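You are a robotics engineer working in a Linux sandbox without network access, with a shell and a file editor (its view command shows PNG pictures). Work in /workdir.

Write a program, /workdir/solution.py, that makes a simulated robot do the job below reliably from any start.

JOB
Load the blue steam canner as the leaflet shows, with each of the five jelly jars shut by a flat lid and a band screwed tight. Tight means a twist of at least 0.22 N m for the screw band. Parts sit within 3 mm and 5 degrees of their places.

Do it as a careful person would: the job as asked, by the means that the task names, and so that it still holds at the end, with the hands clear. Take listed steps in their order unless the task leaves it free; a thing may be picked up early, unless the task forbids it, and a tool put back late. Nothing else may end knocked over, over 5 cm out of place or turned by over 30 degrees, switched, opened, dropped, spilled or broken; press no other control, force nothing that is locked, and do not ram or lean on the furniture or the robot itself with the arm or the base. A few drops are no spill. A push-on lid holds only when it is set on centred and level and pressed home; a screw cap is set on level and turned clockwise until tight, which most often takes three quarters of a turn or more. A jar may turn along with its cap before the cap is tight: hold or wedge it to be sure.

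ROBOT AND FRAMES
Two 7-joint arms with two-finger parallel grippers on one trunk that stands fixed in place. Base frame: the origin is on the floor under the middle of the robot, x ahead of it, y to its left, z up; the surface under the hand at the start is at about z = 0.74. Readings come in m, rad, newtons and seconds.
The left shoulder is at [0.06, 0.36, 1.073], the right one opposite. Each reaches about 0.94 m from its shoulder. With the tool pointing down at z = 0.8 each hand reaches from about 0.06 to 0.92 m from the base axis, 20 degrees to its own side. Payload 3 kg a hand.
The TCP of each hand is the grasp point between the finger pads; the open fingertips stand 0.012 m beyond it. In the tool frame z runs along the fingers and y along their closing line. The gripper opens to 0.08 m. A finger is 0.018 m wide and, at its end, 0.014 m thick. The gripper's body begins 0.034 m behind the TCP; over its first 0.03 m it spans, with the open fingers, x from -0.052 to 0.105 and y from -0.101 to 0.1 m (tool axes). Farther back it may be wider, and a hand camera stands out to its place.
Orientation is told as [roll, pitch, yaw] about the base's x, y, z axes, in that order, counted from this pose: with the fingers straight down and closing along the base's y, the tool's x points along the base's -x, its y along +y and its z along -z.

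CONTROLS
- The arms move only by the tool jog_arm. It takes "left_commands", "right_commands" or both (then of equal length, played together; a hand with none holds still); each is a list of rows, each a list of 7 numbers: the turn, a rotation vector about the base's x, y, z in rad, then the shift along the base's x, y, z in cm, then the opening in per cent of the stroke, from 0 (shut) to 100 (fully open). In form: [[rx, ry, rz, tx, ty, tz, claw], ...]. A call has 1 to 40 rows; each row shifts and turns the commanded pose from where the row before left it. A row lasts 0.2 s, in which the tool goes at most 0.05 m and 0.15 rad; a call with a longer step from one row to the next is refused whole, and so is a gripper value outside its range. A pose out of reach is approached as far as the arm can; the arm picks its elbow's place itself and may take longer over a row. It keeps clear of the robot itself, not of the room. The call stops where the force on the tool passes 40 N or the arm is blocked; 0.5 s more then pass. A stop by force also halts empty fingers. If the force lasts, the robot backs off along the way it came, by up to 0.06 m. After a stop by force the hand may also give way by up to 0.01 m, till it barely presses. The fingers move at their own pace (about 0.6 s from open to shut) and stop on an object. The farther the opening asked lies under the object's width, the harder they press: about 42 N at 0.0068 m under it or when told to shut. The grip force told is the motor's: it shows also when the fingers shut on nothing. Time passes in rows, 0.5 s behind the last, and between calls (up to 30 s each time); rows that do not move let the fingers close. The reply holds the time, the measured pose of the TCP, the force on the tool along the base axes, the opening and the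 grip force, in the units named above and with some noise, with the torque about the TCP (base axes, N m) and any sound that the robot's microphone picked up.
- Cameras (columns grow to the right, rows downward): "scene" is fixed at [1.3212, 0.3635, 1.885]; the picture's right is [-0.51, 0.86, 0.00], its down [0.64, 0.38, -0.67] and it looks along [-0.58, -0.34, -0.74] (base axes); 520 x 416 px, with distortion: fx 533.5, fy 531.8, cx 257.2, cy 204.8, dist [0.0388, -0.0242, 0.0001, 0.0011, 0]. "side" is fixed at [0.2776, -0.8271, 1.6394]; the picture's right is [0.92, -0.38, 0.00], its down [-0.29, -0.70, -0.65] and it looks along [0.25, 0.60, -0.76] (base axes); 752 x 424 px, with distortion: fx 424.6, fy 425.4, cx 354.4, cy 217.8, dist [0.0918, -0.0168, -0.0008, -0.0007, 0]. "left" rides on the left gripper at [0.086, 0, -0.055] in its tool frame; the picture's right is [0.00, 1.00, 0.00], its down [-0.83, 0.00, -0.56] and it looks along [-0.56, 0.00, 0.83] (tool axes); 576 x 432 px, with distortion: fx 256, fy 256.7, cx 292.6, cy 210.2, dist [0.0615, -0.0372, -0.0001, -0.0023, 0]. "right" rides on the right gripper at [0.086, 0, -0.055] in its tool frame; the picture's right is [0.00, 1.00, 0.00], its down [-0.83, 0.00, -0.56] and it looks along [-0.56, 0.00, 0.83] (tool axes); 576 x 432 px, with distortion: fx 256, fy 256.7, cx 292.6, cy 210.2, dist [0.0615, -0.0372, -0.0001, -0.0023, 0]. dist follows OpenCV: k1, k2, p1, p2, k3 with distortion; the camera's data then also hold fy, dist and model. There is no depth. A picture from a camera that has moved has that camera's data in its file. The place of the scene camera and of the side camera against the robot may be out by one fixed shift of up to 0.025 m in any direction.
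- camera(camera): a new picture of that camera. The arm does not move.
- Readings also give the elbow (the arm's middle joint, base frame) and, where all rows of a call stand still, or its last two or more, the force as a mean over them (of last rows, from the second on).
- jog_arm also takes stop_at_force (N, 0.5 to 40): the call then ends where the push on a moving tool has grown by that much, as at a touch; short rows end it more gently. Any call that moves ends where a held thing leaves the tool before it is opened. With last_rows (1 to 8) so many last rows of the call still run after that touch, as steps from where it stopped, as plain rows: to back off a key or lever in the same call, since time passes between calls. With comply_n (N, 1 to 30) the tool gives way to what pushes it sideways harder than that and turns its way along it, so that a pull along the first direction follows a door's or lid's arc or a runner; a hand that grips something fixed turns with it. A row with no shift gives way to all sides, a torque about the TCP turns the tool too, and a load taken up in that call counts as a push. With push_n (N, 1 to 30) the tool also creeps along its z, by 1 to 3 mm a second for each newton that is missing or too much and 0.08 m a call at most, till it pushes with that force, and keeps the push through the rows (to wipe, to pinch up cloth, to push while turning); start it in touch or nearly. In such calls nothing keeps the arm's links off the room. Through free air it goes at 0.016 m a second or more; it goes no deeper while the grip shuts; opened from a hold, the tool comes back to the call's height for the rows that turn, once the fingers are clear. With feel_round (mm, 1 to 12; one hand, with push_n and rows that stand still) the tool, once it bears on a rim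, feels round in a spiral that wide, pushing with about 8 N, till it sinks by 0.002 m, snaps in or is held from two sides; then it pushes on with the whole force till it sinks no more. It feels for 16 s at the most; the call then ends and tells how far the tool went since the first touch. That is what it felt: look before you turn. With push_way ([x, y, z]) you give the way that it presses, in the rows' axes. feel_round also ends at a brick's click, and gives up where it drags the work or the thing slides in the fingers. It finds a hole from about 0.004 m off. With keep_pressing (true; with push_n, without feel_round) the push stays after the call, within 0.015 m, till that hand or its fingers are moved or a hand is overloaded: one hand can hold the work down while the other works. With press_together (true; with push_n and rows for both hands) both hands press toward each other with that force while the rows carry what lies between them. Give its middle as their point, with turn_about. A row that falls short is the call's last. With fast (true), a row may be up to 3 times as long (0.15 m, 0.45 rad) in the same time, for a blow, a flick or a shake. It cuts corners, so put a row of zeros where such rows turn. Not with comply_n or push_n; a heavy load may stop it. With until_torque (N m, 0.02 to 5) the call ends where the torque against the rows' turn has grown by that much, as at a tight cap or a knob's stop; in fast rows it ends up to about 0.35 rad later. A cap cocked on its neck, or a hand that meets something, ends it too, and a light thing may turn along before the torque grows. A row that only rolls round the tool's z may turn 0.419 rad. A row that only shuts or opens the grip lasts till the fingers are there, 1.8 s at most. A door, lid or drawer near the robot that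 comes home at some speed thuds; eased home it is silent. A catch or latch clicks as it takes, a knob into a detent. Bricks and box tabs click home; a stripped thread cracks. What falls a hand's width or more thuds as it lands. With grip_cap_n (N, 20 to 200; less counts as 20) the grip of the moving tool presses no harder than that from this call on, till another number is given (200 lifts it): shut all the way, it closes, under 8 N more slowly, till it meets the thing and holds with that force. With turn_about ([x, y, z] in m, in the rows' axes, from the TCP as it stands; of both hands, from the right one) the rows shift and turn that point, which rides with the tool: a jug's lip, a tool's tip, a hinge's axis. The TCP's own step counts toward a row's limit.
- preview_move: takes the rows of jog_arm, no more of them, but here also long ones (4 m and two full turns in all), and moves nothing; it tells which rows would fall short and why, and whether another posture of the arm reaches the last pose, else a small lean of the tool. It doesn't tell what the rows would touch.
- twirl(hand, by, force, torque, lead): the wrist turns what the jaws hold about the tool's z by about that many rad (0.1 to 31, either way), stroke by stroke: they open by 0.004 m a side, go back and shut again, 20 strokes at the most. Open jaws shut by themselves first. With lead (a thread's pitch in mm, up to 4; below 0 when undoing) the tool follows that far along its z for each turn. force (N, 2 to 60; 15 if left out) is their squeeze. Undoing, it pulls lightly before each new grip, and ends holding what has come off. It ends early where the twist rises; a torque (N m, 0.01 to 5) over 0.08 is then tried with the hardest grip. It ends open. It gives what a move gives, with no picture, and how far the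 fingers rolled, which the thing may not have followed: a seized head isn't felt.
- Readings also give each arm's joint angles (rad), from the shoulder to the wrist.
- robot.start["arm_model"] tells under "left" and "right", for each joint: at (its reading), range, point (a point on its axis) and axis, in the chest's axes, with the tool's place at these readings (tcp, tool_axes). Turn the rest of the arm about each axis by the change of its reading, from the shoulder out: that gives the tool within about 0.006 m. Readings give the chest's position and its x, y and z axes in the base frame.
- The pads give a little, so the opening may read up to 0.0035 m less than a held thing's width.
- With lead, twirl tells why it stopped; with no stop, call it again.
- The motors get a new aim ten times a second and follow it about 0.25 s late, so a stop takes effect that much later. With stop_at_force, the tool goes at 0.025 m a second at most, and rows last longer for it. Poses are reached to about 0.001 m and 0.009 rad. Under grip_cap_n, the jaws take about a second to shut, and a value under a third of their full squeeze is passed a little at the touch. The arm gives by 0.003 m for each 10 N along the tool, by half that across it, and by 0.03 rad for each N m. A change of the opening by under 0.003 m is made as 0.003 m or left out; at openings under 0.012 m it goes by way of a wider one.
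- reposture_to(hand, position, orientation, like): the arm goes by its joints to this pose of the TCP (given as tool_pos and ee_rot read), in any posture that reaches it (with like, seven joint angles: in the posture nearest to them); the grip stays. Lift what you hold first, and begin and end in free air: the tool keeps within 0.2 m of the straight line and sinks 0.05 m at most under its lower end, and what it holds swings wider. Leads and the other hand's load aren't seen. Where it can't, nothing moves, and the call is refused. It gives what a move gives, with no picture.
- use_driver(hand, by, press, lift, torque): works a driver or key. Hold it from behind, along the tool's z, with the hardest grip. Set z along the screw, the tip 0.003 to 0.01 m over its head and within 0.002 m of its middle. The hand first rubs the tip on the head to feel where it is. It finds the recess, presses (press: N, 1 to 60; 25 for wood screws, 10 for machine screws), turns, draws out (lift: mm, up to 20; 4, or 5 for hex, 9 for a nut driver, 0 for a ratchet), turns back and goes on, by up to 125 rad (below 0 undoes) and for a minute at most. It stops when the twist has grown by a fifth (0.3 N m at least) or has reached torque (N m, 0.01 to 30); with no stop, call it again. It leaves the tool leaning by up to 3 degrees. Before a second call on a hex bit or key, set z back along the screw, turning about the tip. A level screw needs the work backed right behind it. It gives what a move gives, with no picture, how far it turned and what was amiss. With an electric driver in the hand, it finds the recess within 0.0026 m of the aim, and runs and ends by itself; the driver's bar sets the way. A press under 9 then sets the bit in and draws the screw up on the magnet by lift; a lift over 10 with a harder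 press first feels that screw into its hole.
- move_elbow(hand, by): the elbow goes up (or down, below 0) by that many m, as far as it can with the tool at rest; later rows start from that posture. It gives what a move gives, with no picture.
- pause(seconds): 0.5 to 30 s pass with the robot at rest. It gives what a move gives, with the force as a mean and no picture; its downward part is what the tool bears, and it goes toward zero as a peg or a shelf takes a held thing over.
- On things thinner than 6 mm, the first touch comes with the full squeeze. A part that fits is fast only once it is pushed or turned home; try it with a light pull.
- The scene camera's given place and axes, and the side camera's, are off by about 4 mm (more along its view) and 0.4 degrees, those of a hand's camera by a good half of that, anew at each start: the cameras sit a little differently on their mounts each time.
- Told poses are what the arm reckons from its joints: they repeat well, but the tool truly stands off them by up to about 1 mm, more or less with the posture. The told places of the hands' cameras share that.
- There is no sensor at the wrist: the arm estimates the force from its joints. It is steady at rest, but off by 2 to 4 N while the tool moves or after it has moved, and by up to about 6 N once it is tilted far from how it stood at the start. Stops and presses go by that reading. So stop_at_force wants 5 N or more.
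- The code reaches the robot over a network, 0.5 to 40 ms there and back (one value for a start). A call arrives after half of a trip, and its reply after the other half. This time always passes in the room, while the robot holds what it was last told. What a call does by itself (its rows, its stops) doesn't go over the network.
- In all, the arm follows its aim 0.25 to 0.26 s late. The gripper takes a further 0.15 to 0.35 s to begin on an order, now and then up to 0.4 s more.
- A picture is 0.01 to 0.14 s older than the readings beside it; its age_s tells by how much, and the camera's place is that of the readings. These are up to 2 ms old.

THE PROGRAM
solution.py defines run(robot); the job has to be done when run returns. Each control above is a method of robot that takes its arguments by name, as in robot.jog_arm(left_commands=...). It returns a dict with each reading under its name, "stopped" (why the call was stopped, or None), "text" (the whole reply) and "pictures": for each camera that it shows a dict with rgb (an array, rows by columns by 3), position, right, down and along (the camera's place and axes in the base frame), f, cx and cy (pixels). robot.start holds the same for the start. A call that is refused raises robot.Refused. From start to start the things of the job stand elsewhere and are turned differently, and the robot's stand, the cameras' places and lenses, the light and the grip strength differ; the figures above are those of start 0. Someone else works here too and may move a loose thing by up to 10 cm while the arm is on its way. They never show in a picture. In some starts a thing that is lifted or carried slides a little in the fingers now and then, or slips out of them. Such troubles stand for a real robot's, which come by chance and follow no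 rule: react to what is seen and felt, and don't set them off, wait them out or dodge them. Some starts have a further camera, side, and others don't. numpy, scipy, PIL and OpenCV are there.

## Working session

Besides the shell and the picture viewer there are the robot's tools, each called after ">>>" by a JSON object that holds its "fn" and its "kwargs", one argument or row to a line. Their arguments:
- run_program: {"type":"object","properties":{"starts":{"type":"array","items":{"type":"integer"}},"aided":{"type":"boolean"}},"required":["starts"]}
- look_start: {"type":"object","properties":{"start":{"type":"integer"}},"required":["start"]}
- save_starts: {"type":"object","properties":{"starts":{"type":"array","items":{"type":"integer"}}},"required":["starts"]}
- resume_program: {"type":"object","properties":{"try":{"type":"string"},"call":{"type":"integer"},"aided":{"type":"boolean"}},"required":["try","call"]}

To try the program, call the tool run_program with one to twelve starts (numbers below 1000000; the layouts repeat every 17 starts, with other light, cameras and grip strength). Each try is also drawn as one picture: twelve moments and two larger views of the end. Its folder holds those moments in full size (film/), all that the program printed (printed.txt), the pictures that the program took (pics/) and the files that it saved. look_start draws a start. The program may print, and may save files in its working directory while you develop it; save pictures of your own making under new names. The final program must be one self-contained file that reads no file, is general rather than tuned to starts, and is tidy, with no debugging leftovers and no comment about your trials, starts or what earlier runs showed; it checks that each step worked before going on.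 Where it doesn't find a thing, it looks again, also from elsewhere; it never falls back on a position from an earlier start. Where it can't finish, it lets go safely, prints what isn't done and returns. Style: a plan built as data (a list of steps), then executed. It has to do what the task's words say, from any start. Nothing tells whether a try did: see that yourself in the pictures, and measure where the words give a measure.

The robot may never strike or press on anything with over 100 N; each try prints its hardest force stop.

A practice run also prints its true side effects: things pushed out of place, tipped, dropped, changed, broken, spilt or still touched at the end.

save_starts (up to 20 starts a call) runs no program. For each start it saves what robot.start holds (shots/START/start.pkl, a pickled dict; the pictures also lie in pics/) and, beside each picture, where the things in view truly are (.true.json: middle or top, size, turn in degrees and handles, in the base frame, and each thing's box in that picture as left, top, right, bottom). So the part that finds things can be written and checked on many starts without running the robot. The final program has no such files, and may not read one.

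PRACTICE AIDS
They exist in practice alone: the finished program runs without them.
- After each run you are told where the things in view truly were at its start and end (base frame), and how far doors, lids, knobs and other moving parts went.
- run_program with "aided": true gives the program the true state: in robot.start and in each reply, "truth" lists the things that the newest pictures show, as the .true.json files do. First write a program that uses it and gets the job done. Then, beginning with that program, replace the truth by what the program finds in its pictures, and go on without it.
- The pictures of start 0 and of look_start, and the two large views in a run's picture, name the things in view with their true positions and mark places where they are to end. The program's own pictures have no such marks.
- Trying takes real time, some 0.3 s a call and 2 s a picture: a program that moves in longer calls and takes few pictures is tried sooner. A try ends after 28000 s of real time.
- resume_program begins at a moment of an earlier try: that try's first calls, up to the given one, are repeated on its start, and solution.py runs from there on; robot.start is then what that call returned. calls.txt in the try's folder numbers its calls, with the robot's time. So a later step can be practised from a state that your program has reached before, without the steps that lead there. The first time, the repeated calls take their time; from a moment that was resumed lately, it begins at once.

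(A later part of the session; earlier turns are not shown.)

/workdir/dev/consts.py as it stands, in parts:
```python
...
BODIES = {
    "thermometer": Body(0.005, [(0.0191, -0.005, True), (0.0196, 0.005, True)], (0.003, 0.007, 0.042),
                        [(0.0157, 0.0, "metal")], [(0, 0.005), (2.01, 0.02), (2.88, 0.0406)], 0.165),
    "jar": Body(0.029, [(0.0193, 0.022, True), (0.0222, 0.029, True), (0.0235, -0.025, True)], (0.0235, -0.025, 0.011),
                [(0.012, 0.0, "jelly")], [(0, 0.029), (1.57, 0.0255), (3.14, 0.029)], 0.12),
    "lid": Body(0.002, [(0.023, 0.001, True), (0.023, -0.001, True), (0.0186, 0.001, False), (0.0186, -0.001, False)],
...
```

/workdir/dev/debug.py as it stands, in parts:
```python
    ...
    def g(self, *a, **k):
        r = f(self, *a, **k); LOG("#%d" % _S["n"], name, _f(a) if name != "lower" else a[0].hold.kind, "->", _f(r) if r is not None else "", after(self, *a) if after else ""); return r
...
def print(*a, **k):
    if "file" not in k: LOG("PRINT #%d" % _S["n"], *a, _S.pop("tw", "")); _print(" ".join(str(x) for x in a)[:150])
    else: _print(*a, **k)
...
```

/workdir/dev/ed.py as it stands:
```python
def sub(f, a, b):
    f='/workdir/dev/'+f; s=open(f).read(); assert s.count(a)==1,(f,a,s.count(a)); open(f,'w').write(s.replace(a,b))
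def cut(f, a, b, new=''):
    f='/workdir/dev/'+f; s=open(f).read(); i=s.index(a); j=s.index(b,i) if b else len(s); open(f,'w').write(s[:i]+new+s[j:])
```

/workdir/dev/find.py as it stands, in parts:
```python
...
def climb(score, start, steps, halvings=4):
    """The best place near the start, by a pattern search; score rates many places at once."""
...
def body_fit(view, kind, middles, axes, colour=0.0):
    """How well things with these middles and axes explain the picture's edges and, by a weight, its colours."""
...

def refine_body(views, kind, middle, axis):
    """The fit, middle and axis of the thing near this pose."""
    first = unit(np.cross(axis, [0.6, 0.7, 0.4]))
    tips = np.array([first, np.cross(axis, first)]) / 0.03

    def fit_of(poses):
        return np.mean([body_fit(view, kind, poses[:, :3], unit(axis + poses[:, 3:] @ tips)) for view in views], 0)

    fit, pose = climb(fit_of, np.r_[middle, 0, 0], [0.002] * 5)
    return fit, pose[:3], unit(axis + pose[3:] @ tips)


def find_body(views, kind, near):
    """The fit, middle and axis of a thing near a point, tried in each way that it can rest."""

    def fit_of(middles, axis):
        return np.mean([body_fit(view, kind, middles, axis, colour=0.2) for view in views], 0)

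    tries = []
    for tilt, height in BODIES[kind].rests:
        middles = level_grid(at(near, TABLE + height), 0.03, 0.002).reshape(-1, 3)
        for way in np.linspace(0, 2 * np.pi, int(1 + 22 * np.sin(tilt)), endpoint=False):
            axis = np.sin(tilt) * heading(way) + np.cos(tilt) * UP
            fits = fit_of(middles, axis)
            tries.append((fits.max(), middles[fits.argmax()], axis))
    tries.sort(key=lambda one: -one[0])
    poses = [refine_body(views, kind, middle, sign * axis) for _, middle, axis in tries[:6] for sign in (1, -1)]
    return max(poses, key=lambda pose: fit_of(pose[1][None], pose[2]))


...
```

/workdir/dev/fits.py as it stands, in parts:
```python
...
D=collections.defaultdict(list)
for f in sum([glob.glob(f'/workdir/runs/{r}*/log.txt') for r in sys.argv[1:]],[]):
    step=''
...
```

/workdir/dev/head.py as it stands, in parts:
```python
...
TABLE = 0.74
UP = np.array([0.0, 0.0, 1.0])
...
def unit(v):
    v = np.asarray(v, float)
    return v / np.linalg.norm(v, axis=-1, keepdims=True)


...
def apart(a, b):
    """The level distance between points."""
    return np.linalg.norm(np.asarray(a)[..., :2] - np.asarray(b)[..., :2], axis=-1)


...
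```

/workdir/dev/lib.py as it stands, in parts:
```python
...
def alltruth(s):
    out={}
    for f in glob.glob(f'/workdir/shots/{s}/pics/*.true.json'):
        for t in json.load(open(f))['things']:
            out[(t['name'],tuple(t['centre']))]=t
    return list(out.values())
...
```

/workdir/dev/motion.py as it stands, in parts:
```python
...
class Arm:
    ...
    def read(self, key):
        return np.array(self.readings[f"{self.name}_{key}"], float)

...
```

```bash
cd /workdir/dev && diff find_v2.py find.py | grep '^<' | cut -c3- ; cat dv.py t23.py; sed -n 1,53p lib.py
```

```text
def search_meter(views, centre, half):
    """Small patches of metal on the wood that show in two views or more, as (score, point) and best first."""
        core, around, wood = (on_circle(view, view.colours[colour], grid, radius, 0.016)
                              for colour, radius in (("metal", 0.008), ("metal", 0.034), ("wood", 0.04)))
def meter_fit(view, dials, stems, colour=0.0):
    """How well thermometers with these dial middles and stem directions explain the picture."""
    dials, stems = dials[:, None], np.broadcast_to(stems, dials.shape)[:, None]
    towards = view.origin - dials
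    facing = (towards * stems).sum(-1)
    across = unit(np.cross(stems, towards))
    near = np.cross(across, stems)
    x, y, _ = ring(DIAL_RADIUS, 0, 40).T
    rim = x[:, None] * near + y[:, None] * across
    along = np.linspace(DIAL_HALF + 0.002, STEM_TIP, 20)[:, None]
    sides = np.r_[np.full(20, STEM_RADIUS), np.full(20, -STEM_RADIUS)][:, None]
    stem = np.r_[along, along[::-1]] * stems + sides * across
    curves = dials[:, None] + np.stack([0.975 * rim - DIAL_HALF * stems, rim + DIAL_HALF * stems, stem], 1)
    hidden = np.linalg.norm(np.cross(stem - DIAL_HALF * stems, unit(towards)), axis=-1) < (
        DIAL_RADIUS * -facing / np.linalg.norm(towards, axis=-1))
    shown = np.stack([(x > 0) | (facing < 0), (x > 0) | (facing > 0), ~hidden], 1)
    inside = dials + np.concatenate([0.8 * rim[:, ::2], along * stems], 1)
    return (view.follow(curves)[0] * shown).mean((1, 2)) + colour * view.read(view.colours["metal"], inside).mean(1)


def rest_height(stems):
    """The height of the dial's middle where a thermometer rests on the table."""
    down = -stems[..., 2]
    level = np.sqrt((1 - down ** 2).clip(0))
    return TABLE + np.maximum(DIAL_RADIUS * level + DIAL_HALF * abs(down), STEM_TIP * down)


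def refine_meter(views, dial, stem, resting):
    """The fit, dial middle and stem direction of the thermometer near this pose."""
    first = unit(np.cross(stem, [0.6, 0.7, 0.4]))
    tips = np.array([first, np.cross(stem, first)]) / 0.03

    def unpack(poses):
        stems = unit(stem + poses[:, 3:] @ tips)
        return np.c_[poses[:, :2], rest_height(stems) if resting else poses[:, 2]], stems

    fit, pose = climb(lambda poses: np.mean([meter_fit(view, *unpack(poses)) for view in views], 0),
                      np.r_[dial, 0, 0], [0.002, 0.002, 0 if resting else 0.002, 0.002, 0.002])
    return fit, *(part[0] for part in unpack(pose[None]))


def find_meter(views, near):
    """The thermometer near a point, tried in each way that it can rest: on its face, lying or leaning."""
    stems, tries = [UP], []
    for tilt, step in ((1.13, 20), (0.26, 45)):
        stems += [np.sin(tilt) * heading(way) - np.cos(tilt) * UP for way in np.radians(range(0, 360, step))]
    for stem in stems:
        dials = level_grid(at(near, rest_height(stem)), 0.03, 0.002).reshape(-1, 3)
        fits = sum(meter_fit(view, dials, stem, colour=0.2) for view in views)
        tries.append((fits.max(), dials[fits.argmax()], stem))
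    return max((refine_meter(views, dial, stem, True) for _, dial, stem in tries[:8]), key=lambda one: one[0])
    return foot if fit > look.fit and coloured else None
import sys,os,pickle,glob; sys.path.insert(0,'/workdir/dev')
import lib
from lib import pk,save,grid
for _f in ('head','consts','view','find'):
    if os.path.exists(f'/workdir/dev/{_f}.py'): exec(compile(open(f'/workdir/dev/{_f}.py').read(),_f,'exec'))
def hand(p):
    d=lambda h:np.linalg.norm(np.array(p['state'][h+'_tool_pos'])-p['pic']['position']); return min(('left','right'),key=d)
WOOD={}
def V(p,mount=np.zeros(6),run=None):
    h=hand(p); s=p['state']; cam=Camera(); cam.mount=mount
    if run:
        if (run,h) not in WOOD:
            q=sorted(glob.glob(f'/workdir/runs/{run}/p*_{h}_*.pkl'))[0]; q=pickle.load(open(q,'rb')); c=Camera(); View(q['pic'],c,np.array(q['state'][h+'_tool_pos']),Rotation.from_euler('xyz',q['state'][h+'_ee_rot']).as_matrix()@TOOL_DOWN,.08); WOOD[run,h]=c.wood
        cam.wood=WOOD[run,h]
    return View(p['pic'],cam,np.array(s[h+'_tool_pos']),Rotation.from_euler('xyz',s[h+'_ee_rot']).as_matrix()@TOOL_DOWN,s[h+'_width'])
def TT(p,name): return [t for t in p['truth'] if name in t['name']]
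def TC(p,name): return [np.array(t['centre']) for t in TT(p,name)]
S11=(17,19,20,21,30,18,22,23,28,31,32,26)
def draw(v,curves,k=2,col=(0,255,0)):
    im=cv2.resize(v.picture['rgb'],None,fx=k,fy=k,interpolation=cv2.INTER_CUBIC)
    for u,w in ((v.pixels(np.concatenate([np.reshape(c,(-1,3)) for c in curves]))+.5)*k-.5) if len(curves) else []:
        if abs(u)<1e4 and abs(w)<1e4: cv2.circle(im,(int(round(u)),int(round(w))),1,col,-1)
    return im
def truecal(run,h):
    f=f'/workdir/dev/cache_{run}_{h}.pkl'
    if os.path.exists(f): return pickle.load(open(f,'rb'))
    D=[]
    for p in pk(run,f'p*_{h}_*.pkl'):
        t=TT(p,'rack')[0]; c=np.array(t['centre']); z=.751 if c[2]<.773 else .755
        if c[2]>.777 or np.linalg.norm(c-p['pic']['position'])>.27: continue
        v=V(p); d=dark_dots(v,at(c,z),.1); H=rack_holes([*c[:2],np.radians(t['yaw']-18)],z)
        if len(d) and len(match(d,H,.006)[0])>=13: D.append((v,v.pixels(d),H,z))
    x=np.zeros(6+3*len(D))
    if not D: return x
    def HH(x,k,H): c=H.mean(0); q=x[6+3*k:9+3*k]; return (H-c)@turn([0,0,q[2]]).T+c+[q[0],q[1],0]
    for g in (.007,.003):
        M=[]
        for k,(v,uv,H,z) in enumerate(D): v.remount(x[:6]); M.append(match(v.ground(uv,z),HH(x,k,H),g))
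        def fn(x):
            for v,*_ in D: v.remount(x[:6])
            return np.concatenate([(v.pixels(HH(x,k,H)[i])-uv[d]).ravel()*.3 for k,((v,uv,H,z),(d,i)) in enumerate(zip(D,M))]+[x[:3]/.006,x[3:6]/.008,x[6:]/np.tile([.0005,.0005,.005],len(D))])
        x=least_squares(fn,x,loss='soft_l1',x_scale=.001).x
    pickle.dump(x[:6],open(f,'wb')); return x[:6]
R9=[f'009_start{s}' for s in (1,2,3,4,6,9)]; R11=[f'011_start{s}' for s in S11]
def views(runs,pat):
    for r in runs:
        for f in sorted(glob.glob(f'/workdir/runs/{r}/{pat}')):
            p=pickle.load(open(f,'rb')); p['name']=r[:3]+'_'+r.split('start')[1]+'/'+os.path.basename(f)[:-4]; yield p,V(p,truecal(r,hand(p)),r)
def nearest(p,v,name): return min(TC(p,name),key=lambda c:apart(c,v.tcp))
def shots(ss):
    for s in ss:
        st=lib.load(s); T=lib.alltruth(s)
        for h in ('left','right'):
            p={'pic':st['pictures'][h],'state':st,'truth':T,'name':f'shot{s}/{h}'}; yield p,V(p)

NAME={'pan':'pan','rack':'rack','jar':'jelly','lid':'sealing','band':'band','dome':'dome'}
FOOT={'pan':.74,'rack':.74,'jar':.74,'lid':.758,'band':.74,'dome':.74}
np.set_printoptions(linewidth=200,suppress=True)
def C(f):
    p=pickle.load(open(f,'rb')); p['pic']['rgb']=cv2.imdecode(p['pic']['rgb'],1); p['name']=f.split('runs/')[1][:-4].replace('start','')
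    h=p['hand']; s=p['state']; cam=Camera(); cam.mount=p['mount']; cam.wood=p['wood']
    return p,View(p['pic'],cam,np.array(s[h+'_tool_pos']),Rotation.from_euler('xyz',s[h+'_ee_rot']).as_matrix()@TOOL_DOWN,s[h+'_width'])
def CS(pat): return (C(f) for f in sorted(glob.glob('/workdir/runs/'+pat+'.pkl')))
def show(pats,n=3,name='a',k=1):
    ims=[]
    for pat in pats:
        for p,v in CS(pat):
            im=p['pic']['rgb'].copy(); cv2.putText(im,p['name'],(5,20),0,.55,(255,255,0),2); ims.append(im)
    save(name,grid(ims,n),k)
def meter_curves(d,a):
    u=unit(np.cross(a,[.6,.7,.4])); w=np.cross(a,u); x,y,_=ring(DIAL_RADIUS,0,30).T; rim=x[:,None]*u+y[:,None]*w
    return [d+rim-DIAL_HALF*a,d+rim+DIAL_HALF*a,d+np.linspace(0,STEM_TIP,10)[:,None]*a]
def meter_crop(v,d,a,h=50,k=4):
    im=cv2.copyMakeBorder(draw(v,meter_curves(d,a),k),999,999,999,999,0); u,w=(v.pixels(d+.01*a)*k).astype(int).clip(-500,2500)+999; return im[w-h*k:w+h*k,u-h*k:u+h*k]
exec(open('/workdir/dev/dv.py').read())
import time
def rep(name,vs,kind,near,tr,off=0):
    t=time.time(); f,m,a=find_body(vs,kind,near); print(name,kind,'fit %.2f'%f,'err',((m+off*a-tr['centre'])*1e3).round(1),'tilt %.0f true %d'%(np.degrees(np.arccos(a[2])),tr['tilt']),'%.1fs'%(time.time()-t))
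for r in ('019_start0','019_start5','019_start7','020_start11','021_start3','021_start10','021_start12','021_start14','021_start16','021_start2'):
    P=list(CS(r+'/*spot_meter'))[:4]; tr=[TT(p,'thermo')[0] for p,v in P if TT(p,'thermo')][0]
    rep(r,[v for p,v in P],'thermometer',np.array(tr['centre'])+[.004,-.005,0],tr,.0185)
P=list(CS('020_start1/c013[579]*')); tr=min(TT(P[0][0],'jelly'),key=lambda t:apart(t['centre'],[.456,.303])); rep('jar',[v for p,v in P],'jar',np.array([.4607,.292,.74]),tr)
tr=min(TT(P[1][0],'jelly'),key=lambda t:apart(t['centre'],[.56,.2])); rep('jar',[v for p,v in P],'jar',np.array(tr['centre']),tr)
P=list(CS('021_start10/c0298*'))+list(CS('021_start10/c0278*'))+list(CS('021_start10/c0328*')); tr=min(TT(P[0][0],'sealing'),key=lambda t:apart(t['centre'],[.47,-.31])); rep('lid',[v for p,v in P],'lid',np.array([.475,-.30,.74]),tr)
import pickle, json, glob, numpy as np, cv2
def load(s):
    return pickle.load(open(f'/workdir/shots/{s}/start.pkl','rb'))
def truth(s):
    return json.load(open(f'/workdir/shots/{s}/pics/000_scene.true.json'))['things']
def alltruth(s):
    out={}
    for f in glob.glob(f'/workdir/shots/{s}/pics/*.true.json'):
        for t in json.load(open(f))['things']:
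            out[(t['name'],tuple(t['centre']))]=t
    return list(out.values())
def save(name,rgb,k=1):
    if k!=1: rgb=cv2.resize(rgb,None,fx=k,fy=k,interpolation=cv2.INTER_CUBIC)
    cv2.imwrite(f'/workdir/v/{name}.png',rgb[...,::-1] if rgb.ndim==3 else rgb)
def pk(run,pat):
    return [pickle.load(open(f,'rb')) for f in sorted(glob.glob(f'/workdir/runs/{run}*/{pat}'))]
def grid(ims,n):
    ims=list(ims)
    while len(ims)%n: ims.append(ims[0]*0)
    return np.vstack([np.hstack(ims[i:i+n]) for i in range(0,len(ims),n)])
def KD(p):
    return np.array([[p['f'],0,p['cx']],[0,p.get('fy',p['f']),p['cy']],[0,0,1.]]),np.array(p.get('dist',np.zeros(5)),float)
def RC(p):
    R=np.array([p['right'],p['down'],p['along']],float); u,_,v=np.linalg.svd(R); return u@v
def proj(p,P):
    P=np.asarray(P,float); c=(P-p['position'])@RC(p).T
    x=c[...,0]/c[...,2]; y=c[...,1]/c[...,2]; K,(k1,k2,p1,p2,k3)=KD(p); r2=x*x+y*y
    f=1+k1*r2+k2*r2*r2+k3*r2**3
    return np.stack([K[0,0]*(x*f+2*p1*x*y+p2*(r2+2*x*x))+K[0,2],K[1,1]*(y*f+p1*(r2+2*y*y)+2*p2*x*y)+K[1,2]],-1)
def ray(p,uv):
    K,D=KD(p); uv=np.asarray(uv,float)
    n=cv2.undistortPointsIter(uv.reshape(-1,1,2),K,D,None,None,(3,30,1e-9)).reshape(-1,2)
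    d=np.c_[n,np.ones(len(n))]@RC(p); return (d/np.linalg.norm(d,axis=1)[:,None]).reshape(uv.shape[:-1]+(3,))
def back(p,uv,z):
    d=ray(p,uv); return p['position']+d*((z-p['position'][2])/d[...,2])[...,None]
def ortho(p,c,z,half,res):
    n=int(2*half/res); g=(np.arange(n)-(n-1)/2)*res
    X,Y=np.meshgrid(c[0]+g,c[1]+g,indexing='ij')
    uv=proj(p,np.stack([X,Y,np.full_like(X,z)],-1)).astype(np.float32)
    return cv2.remap(p['rgb'],uv[...,0],uv[...,1],cv2.INTER_CUBIC)
def circ(c,r,z,n=90):
    a=np.linspace(0,2*np.pi,n,endpoint=False); return np.c_[c[0]+r*np.cos(a),c[1]+r*np.sin(a),np.full(n,z)]
def overlay(p,curves,k=3,box=None):
    im=cv2.resize(p['rgb'],None,fx=k,fy=k,interpolation=cv2.INTER_CUBIC)
    cols=[(255,0,0),(0,255,0),(0,255,255),(255,0,255),(255,255,0),(0,0,255)]
    for i,c in enumerate(curves):
        for u,v in (proj(p,c)+.5)*k-.5:
            if abs(u)<1e4 and abs(v)<1e4: cv2.circle(im,(int(round(u)),int(round(v))),1,cols[i%6],-1)
    if box is not None: im=im[box[1]*k:box[3]*k,box[0]*k:box[2]*k]
    return im
def symm(p,c,uv):
    "radius and height of a point seen at uv lying in the vertical plane through the camera and the axis c"
    d=ray(p,uv); return d
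```

View /workdir/start0/pics/000_scene.png

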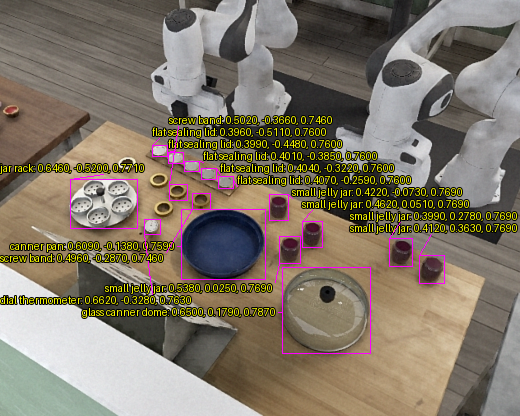

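```bash
cd /workdir/dev && cat > /tmp/e1.py <<'EOF'
exec(open('/workdir/dev/ed.py').read())
cut('find.py','def refine_body(','def find_body(','''def refine_body(views, kind, middle, axis, resting=False):
    """The fit, middle and axis of the thing near this pose; resting keeps its lowest point on the table."""
    body, first = BODIES[kind], unit(np.cross(axis, [0.6, 0.7, 0.4]))
    tips = np.array([first, np.cross(axis, first)]) / 0.03
    corners = np.array([rim[:2] for rim in body.rims] + [body.wall[::2]])

    def unpack(poses):
        axes = unit(axis + poses[:, 3:] @ tips)
        heights = TABLE + (corners @ [apart(axes, UP), -axes[:, 2]]).max(0) if resting else poses[:, 2]
        return np.c_[poses[:, :2], heights], axes

    fit, pose = climb(lambda poses: np.mean([body_fit(view, kind, *unpack(poses)) for view in views], 0),
                      np.r_[middle, 0, 0], [0.002, 0.002, 0 if resting else 0.002, 0.002, 0.002])
    return fit, *(part[0] for part in unpack(pose[None]))


''')
sub('find.py','''    poses = [refine_body(views, kind, middle, sign * axis) for _, middle, axis in tries[:6] for sign in (1, -1)]
''','''    poses = [refine_body(views, kind, middle, sign * axis, resting=kind == "thermometer")
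             for _, middle, axis in tries[:6] for sign in (1, -1)]
''')
EOF
python3 /tmp/e1.py && python3 t23.py; ./lg 021_start10 255 335 170 | head -60
```

```text
019_start0 thermometer fit 0.20 err [-1.3 -0.3  0.5] tilt 166 true 15 3.0s
019_start5 thermometer fit 0.37 err [ 0.  -0.   0.7] tilt 1 true 180 3.0s
019_start7 thermometer fit 0.31 err [-0.5  0.3  0.5] tilt 0 true 180 3.3s
020_start11 thermometer fit 0.31 err [-1.4 -0.1  1.2] tilt 2 true 180 3.5s
021_start3 thermometer fit 0.30 err [0.7 1.  1.5] tilt 117 true 65 3.3s
021_start10 thermometer fit 0.34 err [0.1 0.1 0.6] tilt 0 true 180 4.0s
021_start12 thermometer fit 0.30 err [-1.2  0.4  0.9] tilt 1 true 180 3.8s
021_start14 thermometer fit 0.28 err [0.8 0.  0.5] tilt 0 true 180 3.4s
021_start16 thermometer fit 0.33 err [-0.1  0.1  0.7] tilt 0 true 180 3.5s
021_start2 thermometer fit 0.27 err [-2.3 -0.1  0.7] tilt 115 true 65 3.4s
jar jar fit 0.32 err [-0.8 -1.2 -0. ] tilt 90 true 90 3.8s
jar jar fit 0.51 err [-1.2 -0.5  0.2] tilt 1 true 0 4.3s
lid lid fit 0.50 err [ 1.7  0.  -4. ] tilt 179 true 180 6.7s
 448.1 #255 serve [right jar 0.7850] -> 0 
 459.9 #256 choose [right [[ 0.4713 -0.3087 0.7505]
 [ 0.3973 -0.3487 0.7685]
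 [ 0.4013 -0.2867 0.7685]] [ 0.65 -0.0834 0.826 ] 0.0580 0.0000] -> [2 A(1.57,-0.00) A(2.30,-0.00)] 
 464.3 #258 locate lid [ 0.4017 -0.2876] moved [ 0.4 -0.9] fit 0.61 err [0.7 0.4] z0.758 tilt 0
 466.0 #260 locate lid [ 0.4018 -0.2872] moved [0.1 0.4] fit 0.57 err [0.8 0.8] z0.758 tilt 0
 472.2 #265 grasp [right lid [ 0.4018 -0.2872 0.7685] 0.0440] -> at [ 0.401 -0.287 0.7683] w 0.0442 true [0.401, -0.287] z0.758 yaw -93 tilt 0
 477.3 #268 slide lid 0.0 true [-0.3 -0.3 -0.3] tilt 0
 477.3 #268 locate jar [ 0.651 -0.0816] moved [1. 1.8] fit 0.28 err [ 1. -0.6] z0.755 tilt 0
 482.1 #272 lower lid -> [ 0.651 -0.0816 0.8155] at [ 0.6506 -0.0813 0.8257] left -0.1 true [0.651, -0.082] z0.816 yaw -51 tilt 0
 486.3 #276 locate lid [ 0.6512 -0.0817] moved [ 0.2 -0.2] fit 0.68 err [0.2 0.3] z0.811 tilt 0
 486.3 STEP #276 lid 4 on its jar
 486.3 #276 serve [right jar 0.7850] -> 3 
 486.3 #276 choose [right [[ 0.4713 -0.3087 0.7505]
 [ 0.3973 -0.3487 0.7685]] [ 0.5552 -0.0172 0.826 ] 0.0580 0.0000] -> [1 A(1.47,-0.00) A(2.83,-0.00)] 
 490.0 #278 locate lid [ 0.3982 -0.3505] moved [ 0.9 -1.8] fit 0.60 err [ 0.2 -0.5] z0.758 tilt 0
 491.9 #280 locate lid [ 0.3982 -0.35 ] moved [0.1 0.5] fit 0.56 err [0.2 0. ] z0.758 tilt 0
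 498.2 #285 grasp [right lid [ 0.3982 -0.35 0.7685] 0.0440] -> at [ 0.3981 -0.35 0.7685] w 0.0442 true [0.398, -0.35] z0.758 yaw -93 tilt 0
 503.9 #288 slide lid 0.0 true [ 0. -0.1 -0.7] tilt 1
 503.9 #288 locate jar [ 0.5561 -0.0157] moved [0.9 1.6] fit 0.37 err [0.1 0.3] z0.755 tilt 0
 508.9 #292 lower lid -> [ 0.5561 -0.0157 0.8155] at [ 0.5557 -0.0159 0.8253] left -0.7 true [0.556, -0.016] z0.814 yaw -15 tilt 1
 512.5 #296 locate lid [ 0.5567 -0.0161] moved [ 0.6 -0.4] fit 0.72 err [ 0.7 -0.1] z0.811 tilt 0
 512.5 STEP #296 lid 5 on its jar
 512.5 #296 serve [right jar 0.7850] -> 4 
 512.5 #296 choose [right [[ 0.4713 -0.3087 0.7505]] [ 0.5811 -0.0826 0.826 ] 0.0580 0.0000] -> [0 A(0.42,-0.00) A(2.30,-0.00)] 
 518.0 #298 locate lid [ 0.4718 -0.3097] moved [ 0.6 -1.1] fit 0.55 err [-0.2 -0.7] z0.740 tilt 180
 519.7 #300 locate lid [ 0.4711 -0.31 ] moved [-0.7 -0.3] fit 0.46 err [-0.9 -1. ] z0.740 tilt 180
 524.4 #304 right {f7} [ 0.4713 -0.3097 0.7525] yaw 0.42 F [ 0.8 -1.6 -0.3] T [0.17 0.21 0.26] w 0.0582 stopped in row 3 (right hand): the force on the tool passed its li
 526.1 #305 grasp [right lid [ 0.4711 -0.31 0.7505] 0.0440] -> at [ 0.4713 -0.3098 0.7525] w 0.0442 true [0.472, -0.309] z0.740 yaw 15 tilt 180
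 526.9 #306 right {} [ 0.4717 -0.3094 0.7567] yaw 0.42 F [ 1. 0.5 -0.2] T [ 0.14 -0.01 0.02] w 0.0154 stopped in row 2 (right hand): the force on the tool passed its limi
 526.9 PRINT #306 lid 5 on its jar: the right arm was stopped in row 2 (right hand): the force on the tool passed its limit at 40 N (the readings are from after the stop)
 527.5 #307 left {} [0.4199 0.42 1.0496] yaw -0.00 F [-0.4 0.1 -1.3] T [-0.09 0.1 0.01] w 0.0797 stopped in row 1 (right hand): the force on the tool passed its limit at 
 535.2 #311 right reposture_to {'hand': 'right', 'position': [0.42, -0.42, 1.05], 'orientation': [0, 0, 0], 'like': [0.0, -0.55, 0.0, 2.7, 0.0, 1.0, 0.0]} [ 0.4199 -0.419
 558.5 #325 serve [right jar 0.7850] -> 4 
 570.0 #326 choose [right [[ 0.4733 -0.3087 0.7505]] [ 0.5811 -0.0826 0.826 ] 0.0580 0.0000] -> [0 A(0.52,-0.00) A(2.30,-0.00)] 
 573.2 #328 locate lid [ 0.4725 -0.3096] moved [-0.8 -0.9] fit 0.54 err [-0.5 -0.6] z0.740 tilt 180
 574.9 #330 locate lid [ 0.4712 -0.3092] moved [-1.2 0.4] fit 0.45 err [-1.8 -0.2] z0.740 tilt 180
 579.7 #334 right {f7} [ 0.471 -0.3091 0.7529] yaw 0.52 F [ 1.1 -1.1 1.6] T [0.11 0.18 0.1 ] w 0.0579 stopped in row 3 (right hand): the force on the tool passed its limi
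 580.2 #335 right {} [ 0.4709 -0.309 0.7524] yaw 0.52 F [0.3 0.1 2. ] T [0.04 0.09 0.09] w 0.0579 stopped in row 1 (right hand): the force on the tool passed its limit at
 580.2 PRINT #335 lid 5 on its jar: the lid isn't properly between the fingers 
```

```bash
cd /workdir/dev && grep -h -e PRINT ../runs/0{19,20,21}_*/log.txt -H | grep -i slipped | sed -e 's/..\/runs\///' -e 's/\/log.txt//' | cut -c1-120; ls ../runs/021_start10/state* ../runs/021_start15/state* ../runs/020_start1/state* | sed 's/.*runs.//' | tr '\n' ' ' | sed 's/021_start1[05].state_//g; s/020_start1.state_//g'
```

```text
0000.pkl 0015.pkl 0022.pkl 0046.pkl 0053.pkl 0073.pkl 0000.pkl 0015.pkl 0022.pkl 0077.pkl 0084.pkl 0104.pkl 0124.pkl 0144.pkl 0163.pkl 0183.pkl 0205.pkl 0225.pkl 0276.pkl 0296.pkl 0375.pkl 0400.pkl 0447.pkl 0472.pkl 0523.pkl 0548.pkl 0611.pkl 0636.pkl 0686.pkl 0710.pkl 0765.pkl 0791.pkl 0000.pkl 0015.pkl 0022.pkl 0044.pkl 0051.pkl 0070.pkl 0089.pkl 0109.pkl 0129.pkl 0149.pkl 0171.pkl 0191.pkl 0211.pkl 0259.pkl 0279.pkl 0335.pkl 0410.pkl 0445.pkl 
```

```bash
cd /workdir/dev && ./lg 021_start10 335 375 175 | head -30; grep -H PRINT ../runs/0{19,20,21}_*/log.txt | sed -e 's/..\/runs\///' -e 's/\/log.txt//' -e 's/  */ /g'| grep -v -e thermom -e "no room" | cut -c1-130 | head -40
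```

```text
 580.2 #335 right {} [ 0.4709 -0.309 0.7524] yaw 0.52 F [0.3 0.1 2. ] T [0.04 0.09 0.09] w 0.0579 stopped in row 1 (right hand): the force on the tool passed its limit at 40 N
 580.2 PRINT #335 lid 5 on its jar: the lid isn't properly between the fingers 
 611.5 #354 serve [right jar 0.7850] -> 4 
 623.8 #355 choose [right [[ 0.4733 -0.3087 0.7505]] [ 0.5811 -0.0826 0.826 ] 0.0580 0.0000] -> [0 A(0.52,-0.00) A(2.30,-0.00)] 
 626.9 #357 locate lid [ 0.4726 -0.3094] moved [-0.7 -0.7] fit 0.55 err [-0.4 -0.4] z0.740 tilt 180
 628.6 #359 locate lid [ 0.4712 -0.3092] moved [-1.4 0.2] fit 0.45 err [-1.8 -0.2] z0.740 tilt 180
 633.4 #363 right {f7} [ 0.4708 -0.3091 0.7526] yaw 0.53 F [ 0.6 -0.4 0.4] T [0.09 0.12 0.17] w 0.0579 stopped in row 3 (right hand): the force on the tool passed its limit at
 635.1 #364 grasp [right lid [ 0.4712 -0.3092 0.7505] 0.0440] -> at [ 0.4709 -0.3093 0.7525] w 0.0442 true [0.473, -0.308] z0.740 yaw 14 tilt 180
 641.2 #367 slide lid 1.8 true [-0.4 -0.4 -0.5] tilt 179
 641.2 #367 locate jar [ 0.5814 -0.0824] moved [0.3 0.2] fit 0.36 err [ 0.4 -0.4] z0.755 tilt 0
 646.0 #371 lower lid -> [ 0.5814 -0.0824 0.8155] at [ 0.5821 -0.082 0.8301] left 2.1 true [0.582, -0.082] z0.817 yaw 122 tilt 179
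 649.5 #375 locate lid [ 0.5829 -0.0826] moved [ 1.5 -0.2] fit 0.63 err [0.9 0.4] z0.813 tilt 180
 649.5 STEP #375 band 1 on its jar
 649.5 #375 serve [right lid 0.7850] -> 1 
 649.5 #375 choose [right [[ 0.5993 -0.2327 0.755 ]
 [ 0.5333 -0.3647 0.755 ]
 [ 0.4973 -0.1927 0.755 ]
 [ 0.5053 -0.4847 0.755 ]
 [ 0.4953 -0.2607 0.755 ]] [ 0.6709 -0.0128 0.8226] 0.0620 0.0000] -> [2 A(1.15,-0.00) A(0.31,-0.00)] 
019_start0: 886.3 PRINT #510 band 4 tight: the right arm was stopped in row 4 (right hand): the held thing left the tool; the comm
019_start0:1292.1 PRINT #736 The canner is loaded. 
019_start1: 79.8 PRINT #37 rack into the pan: the right arm was stopped in row 4 (right hand): the held thing left the tool; the c
019_start2: 572.7 PRINT #357 band 1 tight: the right arm was stopped in row 5 (right hand): the held thing left the tool; the comm
019_start2: 694.4 PRINT #431 band 2 on its jar: the hand met something on its way to the band 
019_start2: 742.8 PRINT #458 band 2 on its jar: the hand met something on its way to the band 
019_start2: 791.1 PRINT #485 band 2 on its jar: the hand met something on its way to the band 
019_start2: 839.1 PRINT #512 band 2 on its jar: the hand met something on its way to the band 
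019_start5: 87.1 PRINT #34 rack into the pan: the rack isn't where it was 
019_start5:1531.7 PRINT #867 The canner is loaded. 
019_start7: 976.5 PRINT #645 band 4 on its jar: the band isn't where it was 
019_start7:1473.0 PRINT #921 The canner is loaded. 
019_start8:1163.7 PRINT #674 dome on the pan: the place for the dome isn't where it was 
019_start8:1244.7 PRINT #716 dome on the pan: the place for the dome isn't where it was 
019_start8:1328.2 PRINT #759 dome on the pan: the place for the dome isn't where it was 
019_start8:1410.2 PRINT #801 dome on the pan: the place for the dome isn't where it was 
019_start9: 522.3 PRINT #331 band 1 on its jar: the place for the band isn't where it was 
019_start9: 528.5 PRINT #334 band 1 on its jar: the right arm was stopped in row 17 (right hand): the force on the tool passed its
019_start9: 531.7 PRINT #337 band 1 on its jar: the right arm was stopped in row 3 (right hand): the force on the tool passed its 
019_start9: 601.6 PRINT #376 band 1 on its jar: the place for the band isn't where it was 
020_start1: 160.8 PRINT #83 jar 2 into the rack: the left arm was stopped in row 6 (left hand): the held thing left the tool; the 
020_start1: 217.2 PRINT #114 jar 2 into the rack: the left arm was stopped in row 4 (left hand): the held thing left the tool; the
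020_start1: 271.9 PRINT #139 jar 2 into the rack: the jar isn't where it was 
020_start11: 441.6 PRINT #287 band 1 on its jar: the band isn't where it was 
020_start11:1425.9 PRINT #807 The canner is loaded. 
020_start12: 59.7 PRINT #22 check the right camera: the rack's holes aren't clear 
020_start15: 59.5 PRINT #22 check the right camera: the rack's holes aren't clear 
020_start15: 125.1 PRINT #48 check the right camera: the rack's holes aren't clear 
020_start15: 190.6 PRINT #74 check the right camera: the rack's holes aren't clear 
020_start15: 257.3 PRINT #100 check the right camera: the rack's holes aren't clear 
020_start3: 132.7 PRINT #61 jar 1 into the rack: the jar isn't where it was 
021_start10: 89.2 PRINT #34 rack into the pan: the rack isn't where it was 
021_start10: 415.8 PRINT #236 lid 3 on its jar: the right arm was stopped in row 9 (right hand): the held thing left the tool; the
021_start10: 526.9 PRINT #306 lid 5 on its jar: the right arm was stopped in row 2 (right hand): the force on the tool passed its 
021_start10: 580.2 PRINT #335 lid 5 on its jar: the lid isn't properly between the fingers 
021_start10:1509.2 PRINT #851 The canner is loaded. 
021_start12:1430.2 PRINT #807 taking the hands clear: the left arm was short of its reach 
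021_start14:1498.6 PRINT #856 The canner is loaded. 
021_start15: 449.2 PRINT #290 band 1 on its jar: the right arm was stopped in row 8 (right hand): the held thing left the tool; th
021_start15: 561.0 PRINT #345 band 1 tight: the right arm was stopped in row 4 (right hand): the held thing left the tool; the com
```

```bash
cd /workdir/dev && cat > t24.py <<'EOF'
exec(open('/workdir/dev/dv.py').read())
for s in range(17):
    T=lib.alltruth(s); g=lambda n:np.array([t['centre'] for t in T if n in t['name']])
    pan=g('pan')[0]; L=g('sealing'); m=g('thermo'); 
    print(s,'pan',pan[:2],'lids x %.3f..%.3f y %.2f..%.2f'%(L[:,0].min(),L[:,0].max(),L[:,1].min(),L[:,1].max()),'meter',m[0][:2] if len(m) else None,'jars x %.2f..%.2f'%(g('jelly')[:,0].min(),g('jelly')[:,0].max()), sorted({t['name'] for t in T}-{'canner pan','jar rack','small jelly jar','flat sealing lid','screw band','glass canner dome','dial thermometer'}))
EOF
python3 t24.py; ls ../runs/020_start1/*survey* | sed 's/.*\///' | tr '\n' ' '
```

```text
0 pan [ 0.609 -0.138] lids x 0.396..0.407 y -0.51..-0.26 meter [ 0.662 -0.328] jars x 0.40..0.54 []
1 pan [ 0.727 -0.069] lids x 0.496..0.519 y -0.50..-0.25 meter [ 0.6   -0.068] jars x 0.48..0.76 []
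2 pan [ 0.76 -0.04] lids x 0.573..0.573 y -0.45..-0.19 meter [ 0.648 -0.18 ] jars x 0.55..0.76 []
3 pan [ 0.708 -0.039] lids x 0.504..0.519 y -0.39..-0.14 meter [ 0.835 -0.239] jars x 0.48..0.72 []
4 pan [0.66 0.01] lids x 0.444..0.446 y -0.40..-0.15 meter [0.454 0.021] jars x 0.47..0.61 []
5 pan [ 0.76 -0.04] lids x 0.561..0.566 y -0.40..-0.15 meter [ 0.898 -0.253] jars x 0.59..0.78 []
6 pan [ 0.81 -0.09] lids x 0.609..0.612 y -0.50..-0.24 meter [ 0.92  -0.306] jars x 0.56..0.84 []
7 pan [0.658 0.021] lids x 0.459..0.471 y -0.37..-0.12 meter [ 0.779 -0.263] jars x 0.47..0.60 []
8 pan [ 0.71 -0.09] lids x 0.509..0.515 y -0.50..-0.25 meter [ 0.848 -0.283] jars x 0.50..0.72 []
9 pan [0.748 0.064] lids x 0.504..0.515 y -0.31..-0.06 meter [ 0.793 -0.218] jars x 0.51..0.67 []
10 pan [ 0.613 -0.033] lids x 0.394..0.408 y -0.41..-0.16 meter [ 0.727 -0.341] jars x 0.44..0.63 []
11 pan [0.68  0.057] lids x 0.473..0.473 y -0.35..-0.09 meter [ 0.754 -0.044] jars x 0.48..0.68 []
12 pan [ 0.76 -0.14] lids x 0.543..0.548 y -0.46..-0.21 meter [ 0.742 -0.395] jars x 0.56..0.81 []
13 pan [ 0.591 -0.089] lids x 0.397..0.416 y -0.47..-0.22 meter [ 0.767 -0.163] jars x 0.40..0.63 []
14 pan [ 0.752 -0.041] lids x 0.499..0.508 y -0.45..-0.20 meter [ 0.891 -0.309] jars x 0.52..0.65 []
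15 pan [0.694 0.02 ] lids x 0.515..0.521 y -0.40..-0.14 meter [ 0.56  -0.044] jars x 0.51..0.63 []
16 pan [ 0.583 -0.022] lids x 0.401..0.406 y -0.38..-0.13 meter [ 0.739 -0.298] jars x 0.40..0.64 []
c0003_find-the_survey.pkl c0006_find-the_survey.pkl c0008_find-the_survey.pkl c0010_find-the_survey.pkl c0013_find-the_survey.pkl c0015_find-the_survey.pkl c0091_jar-2-in_survey.pkl c0094_jar-2-in_survey.pkl c0096_jar-2-in_survey.pkl c0098_jar-2-in_survey.pkl c0101_jar-2-in_survey.pkl c0103_jar-2-in_survey.pkl c0121_jar-2-in_survey.pkl c0124_jar-2-in_survey.pkl c0126_jar-2-in_survey.pkl c0128_jar-2-in_survey.pkl c0131_jar-2-in_survey.pkl c0133_jar-2-in_survey.pkl c0145_jar-2-in_survey.pkl c0149_jar-2-in_survey.pkl c0151_jar-2-in_survey.pkl c0153_jar-2-in_survey.pkl c0156_jar-2-in_survey.pkl c0158_jar-2-in_survey.pkl 
```

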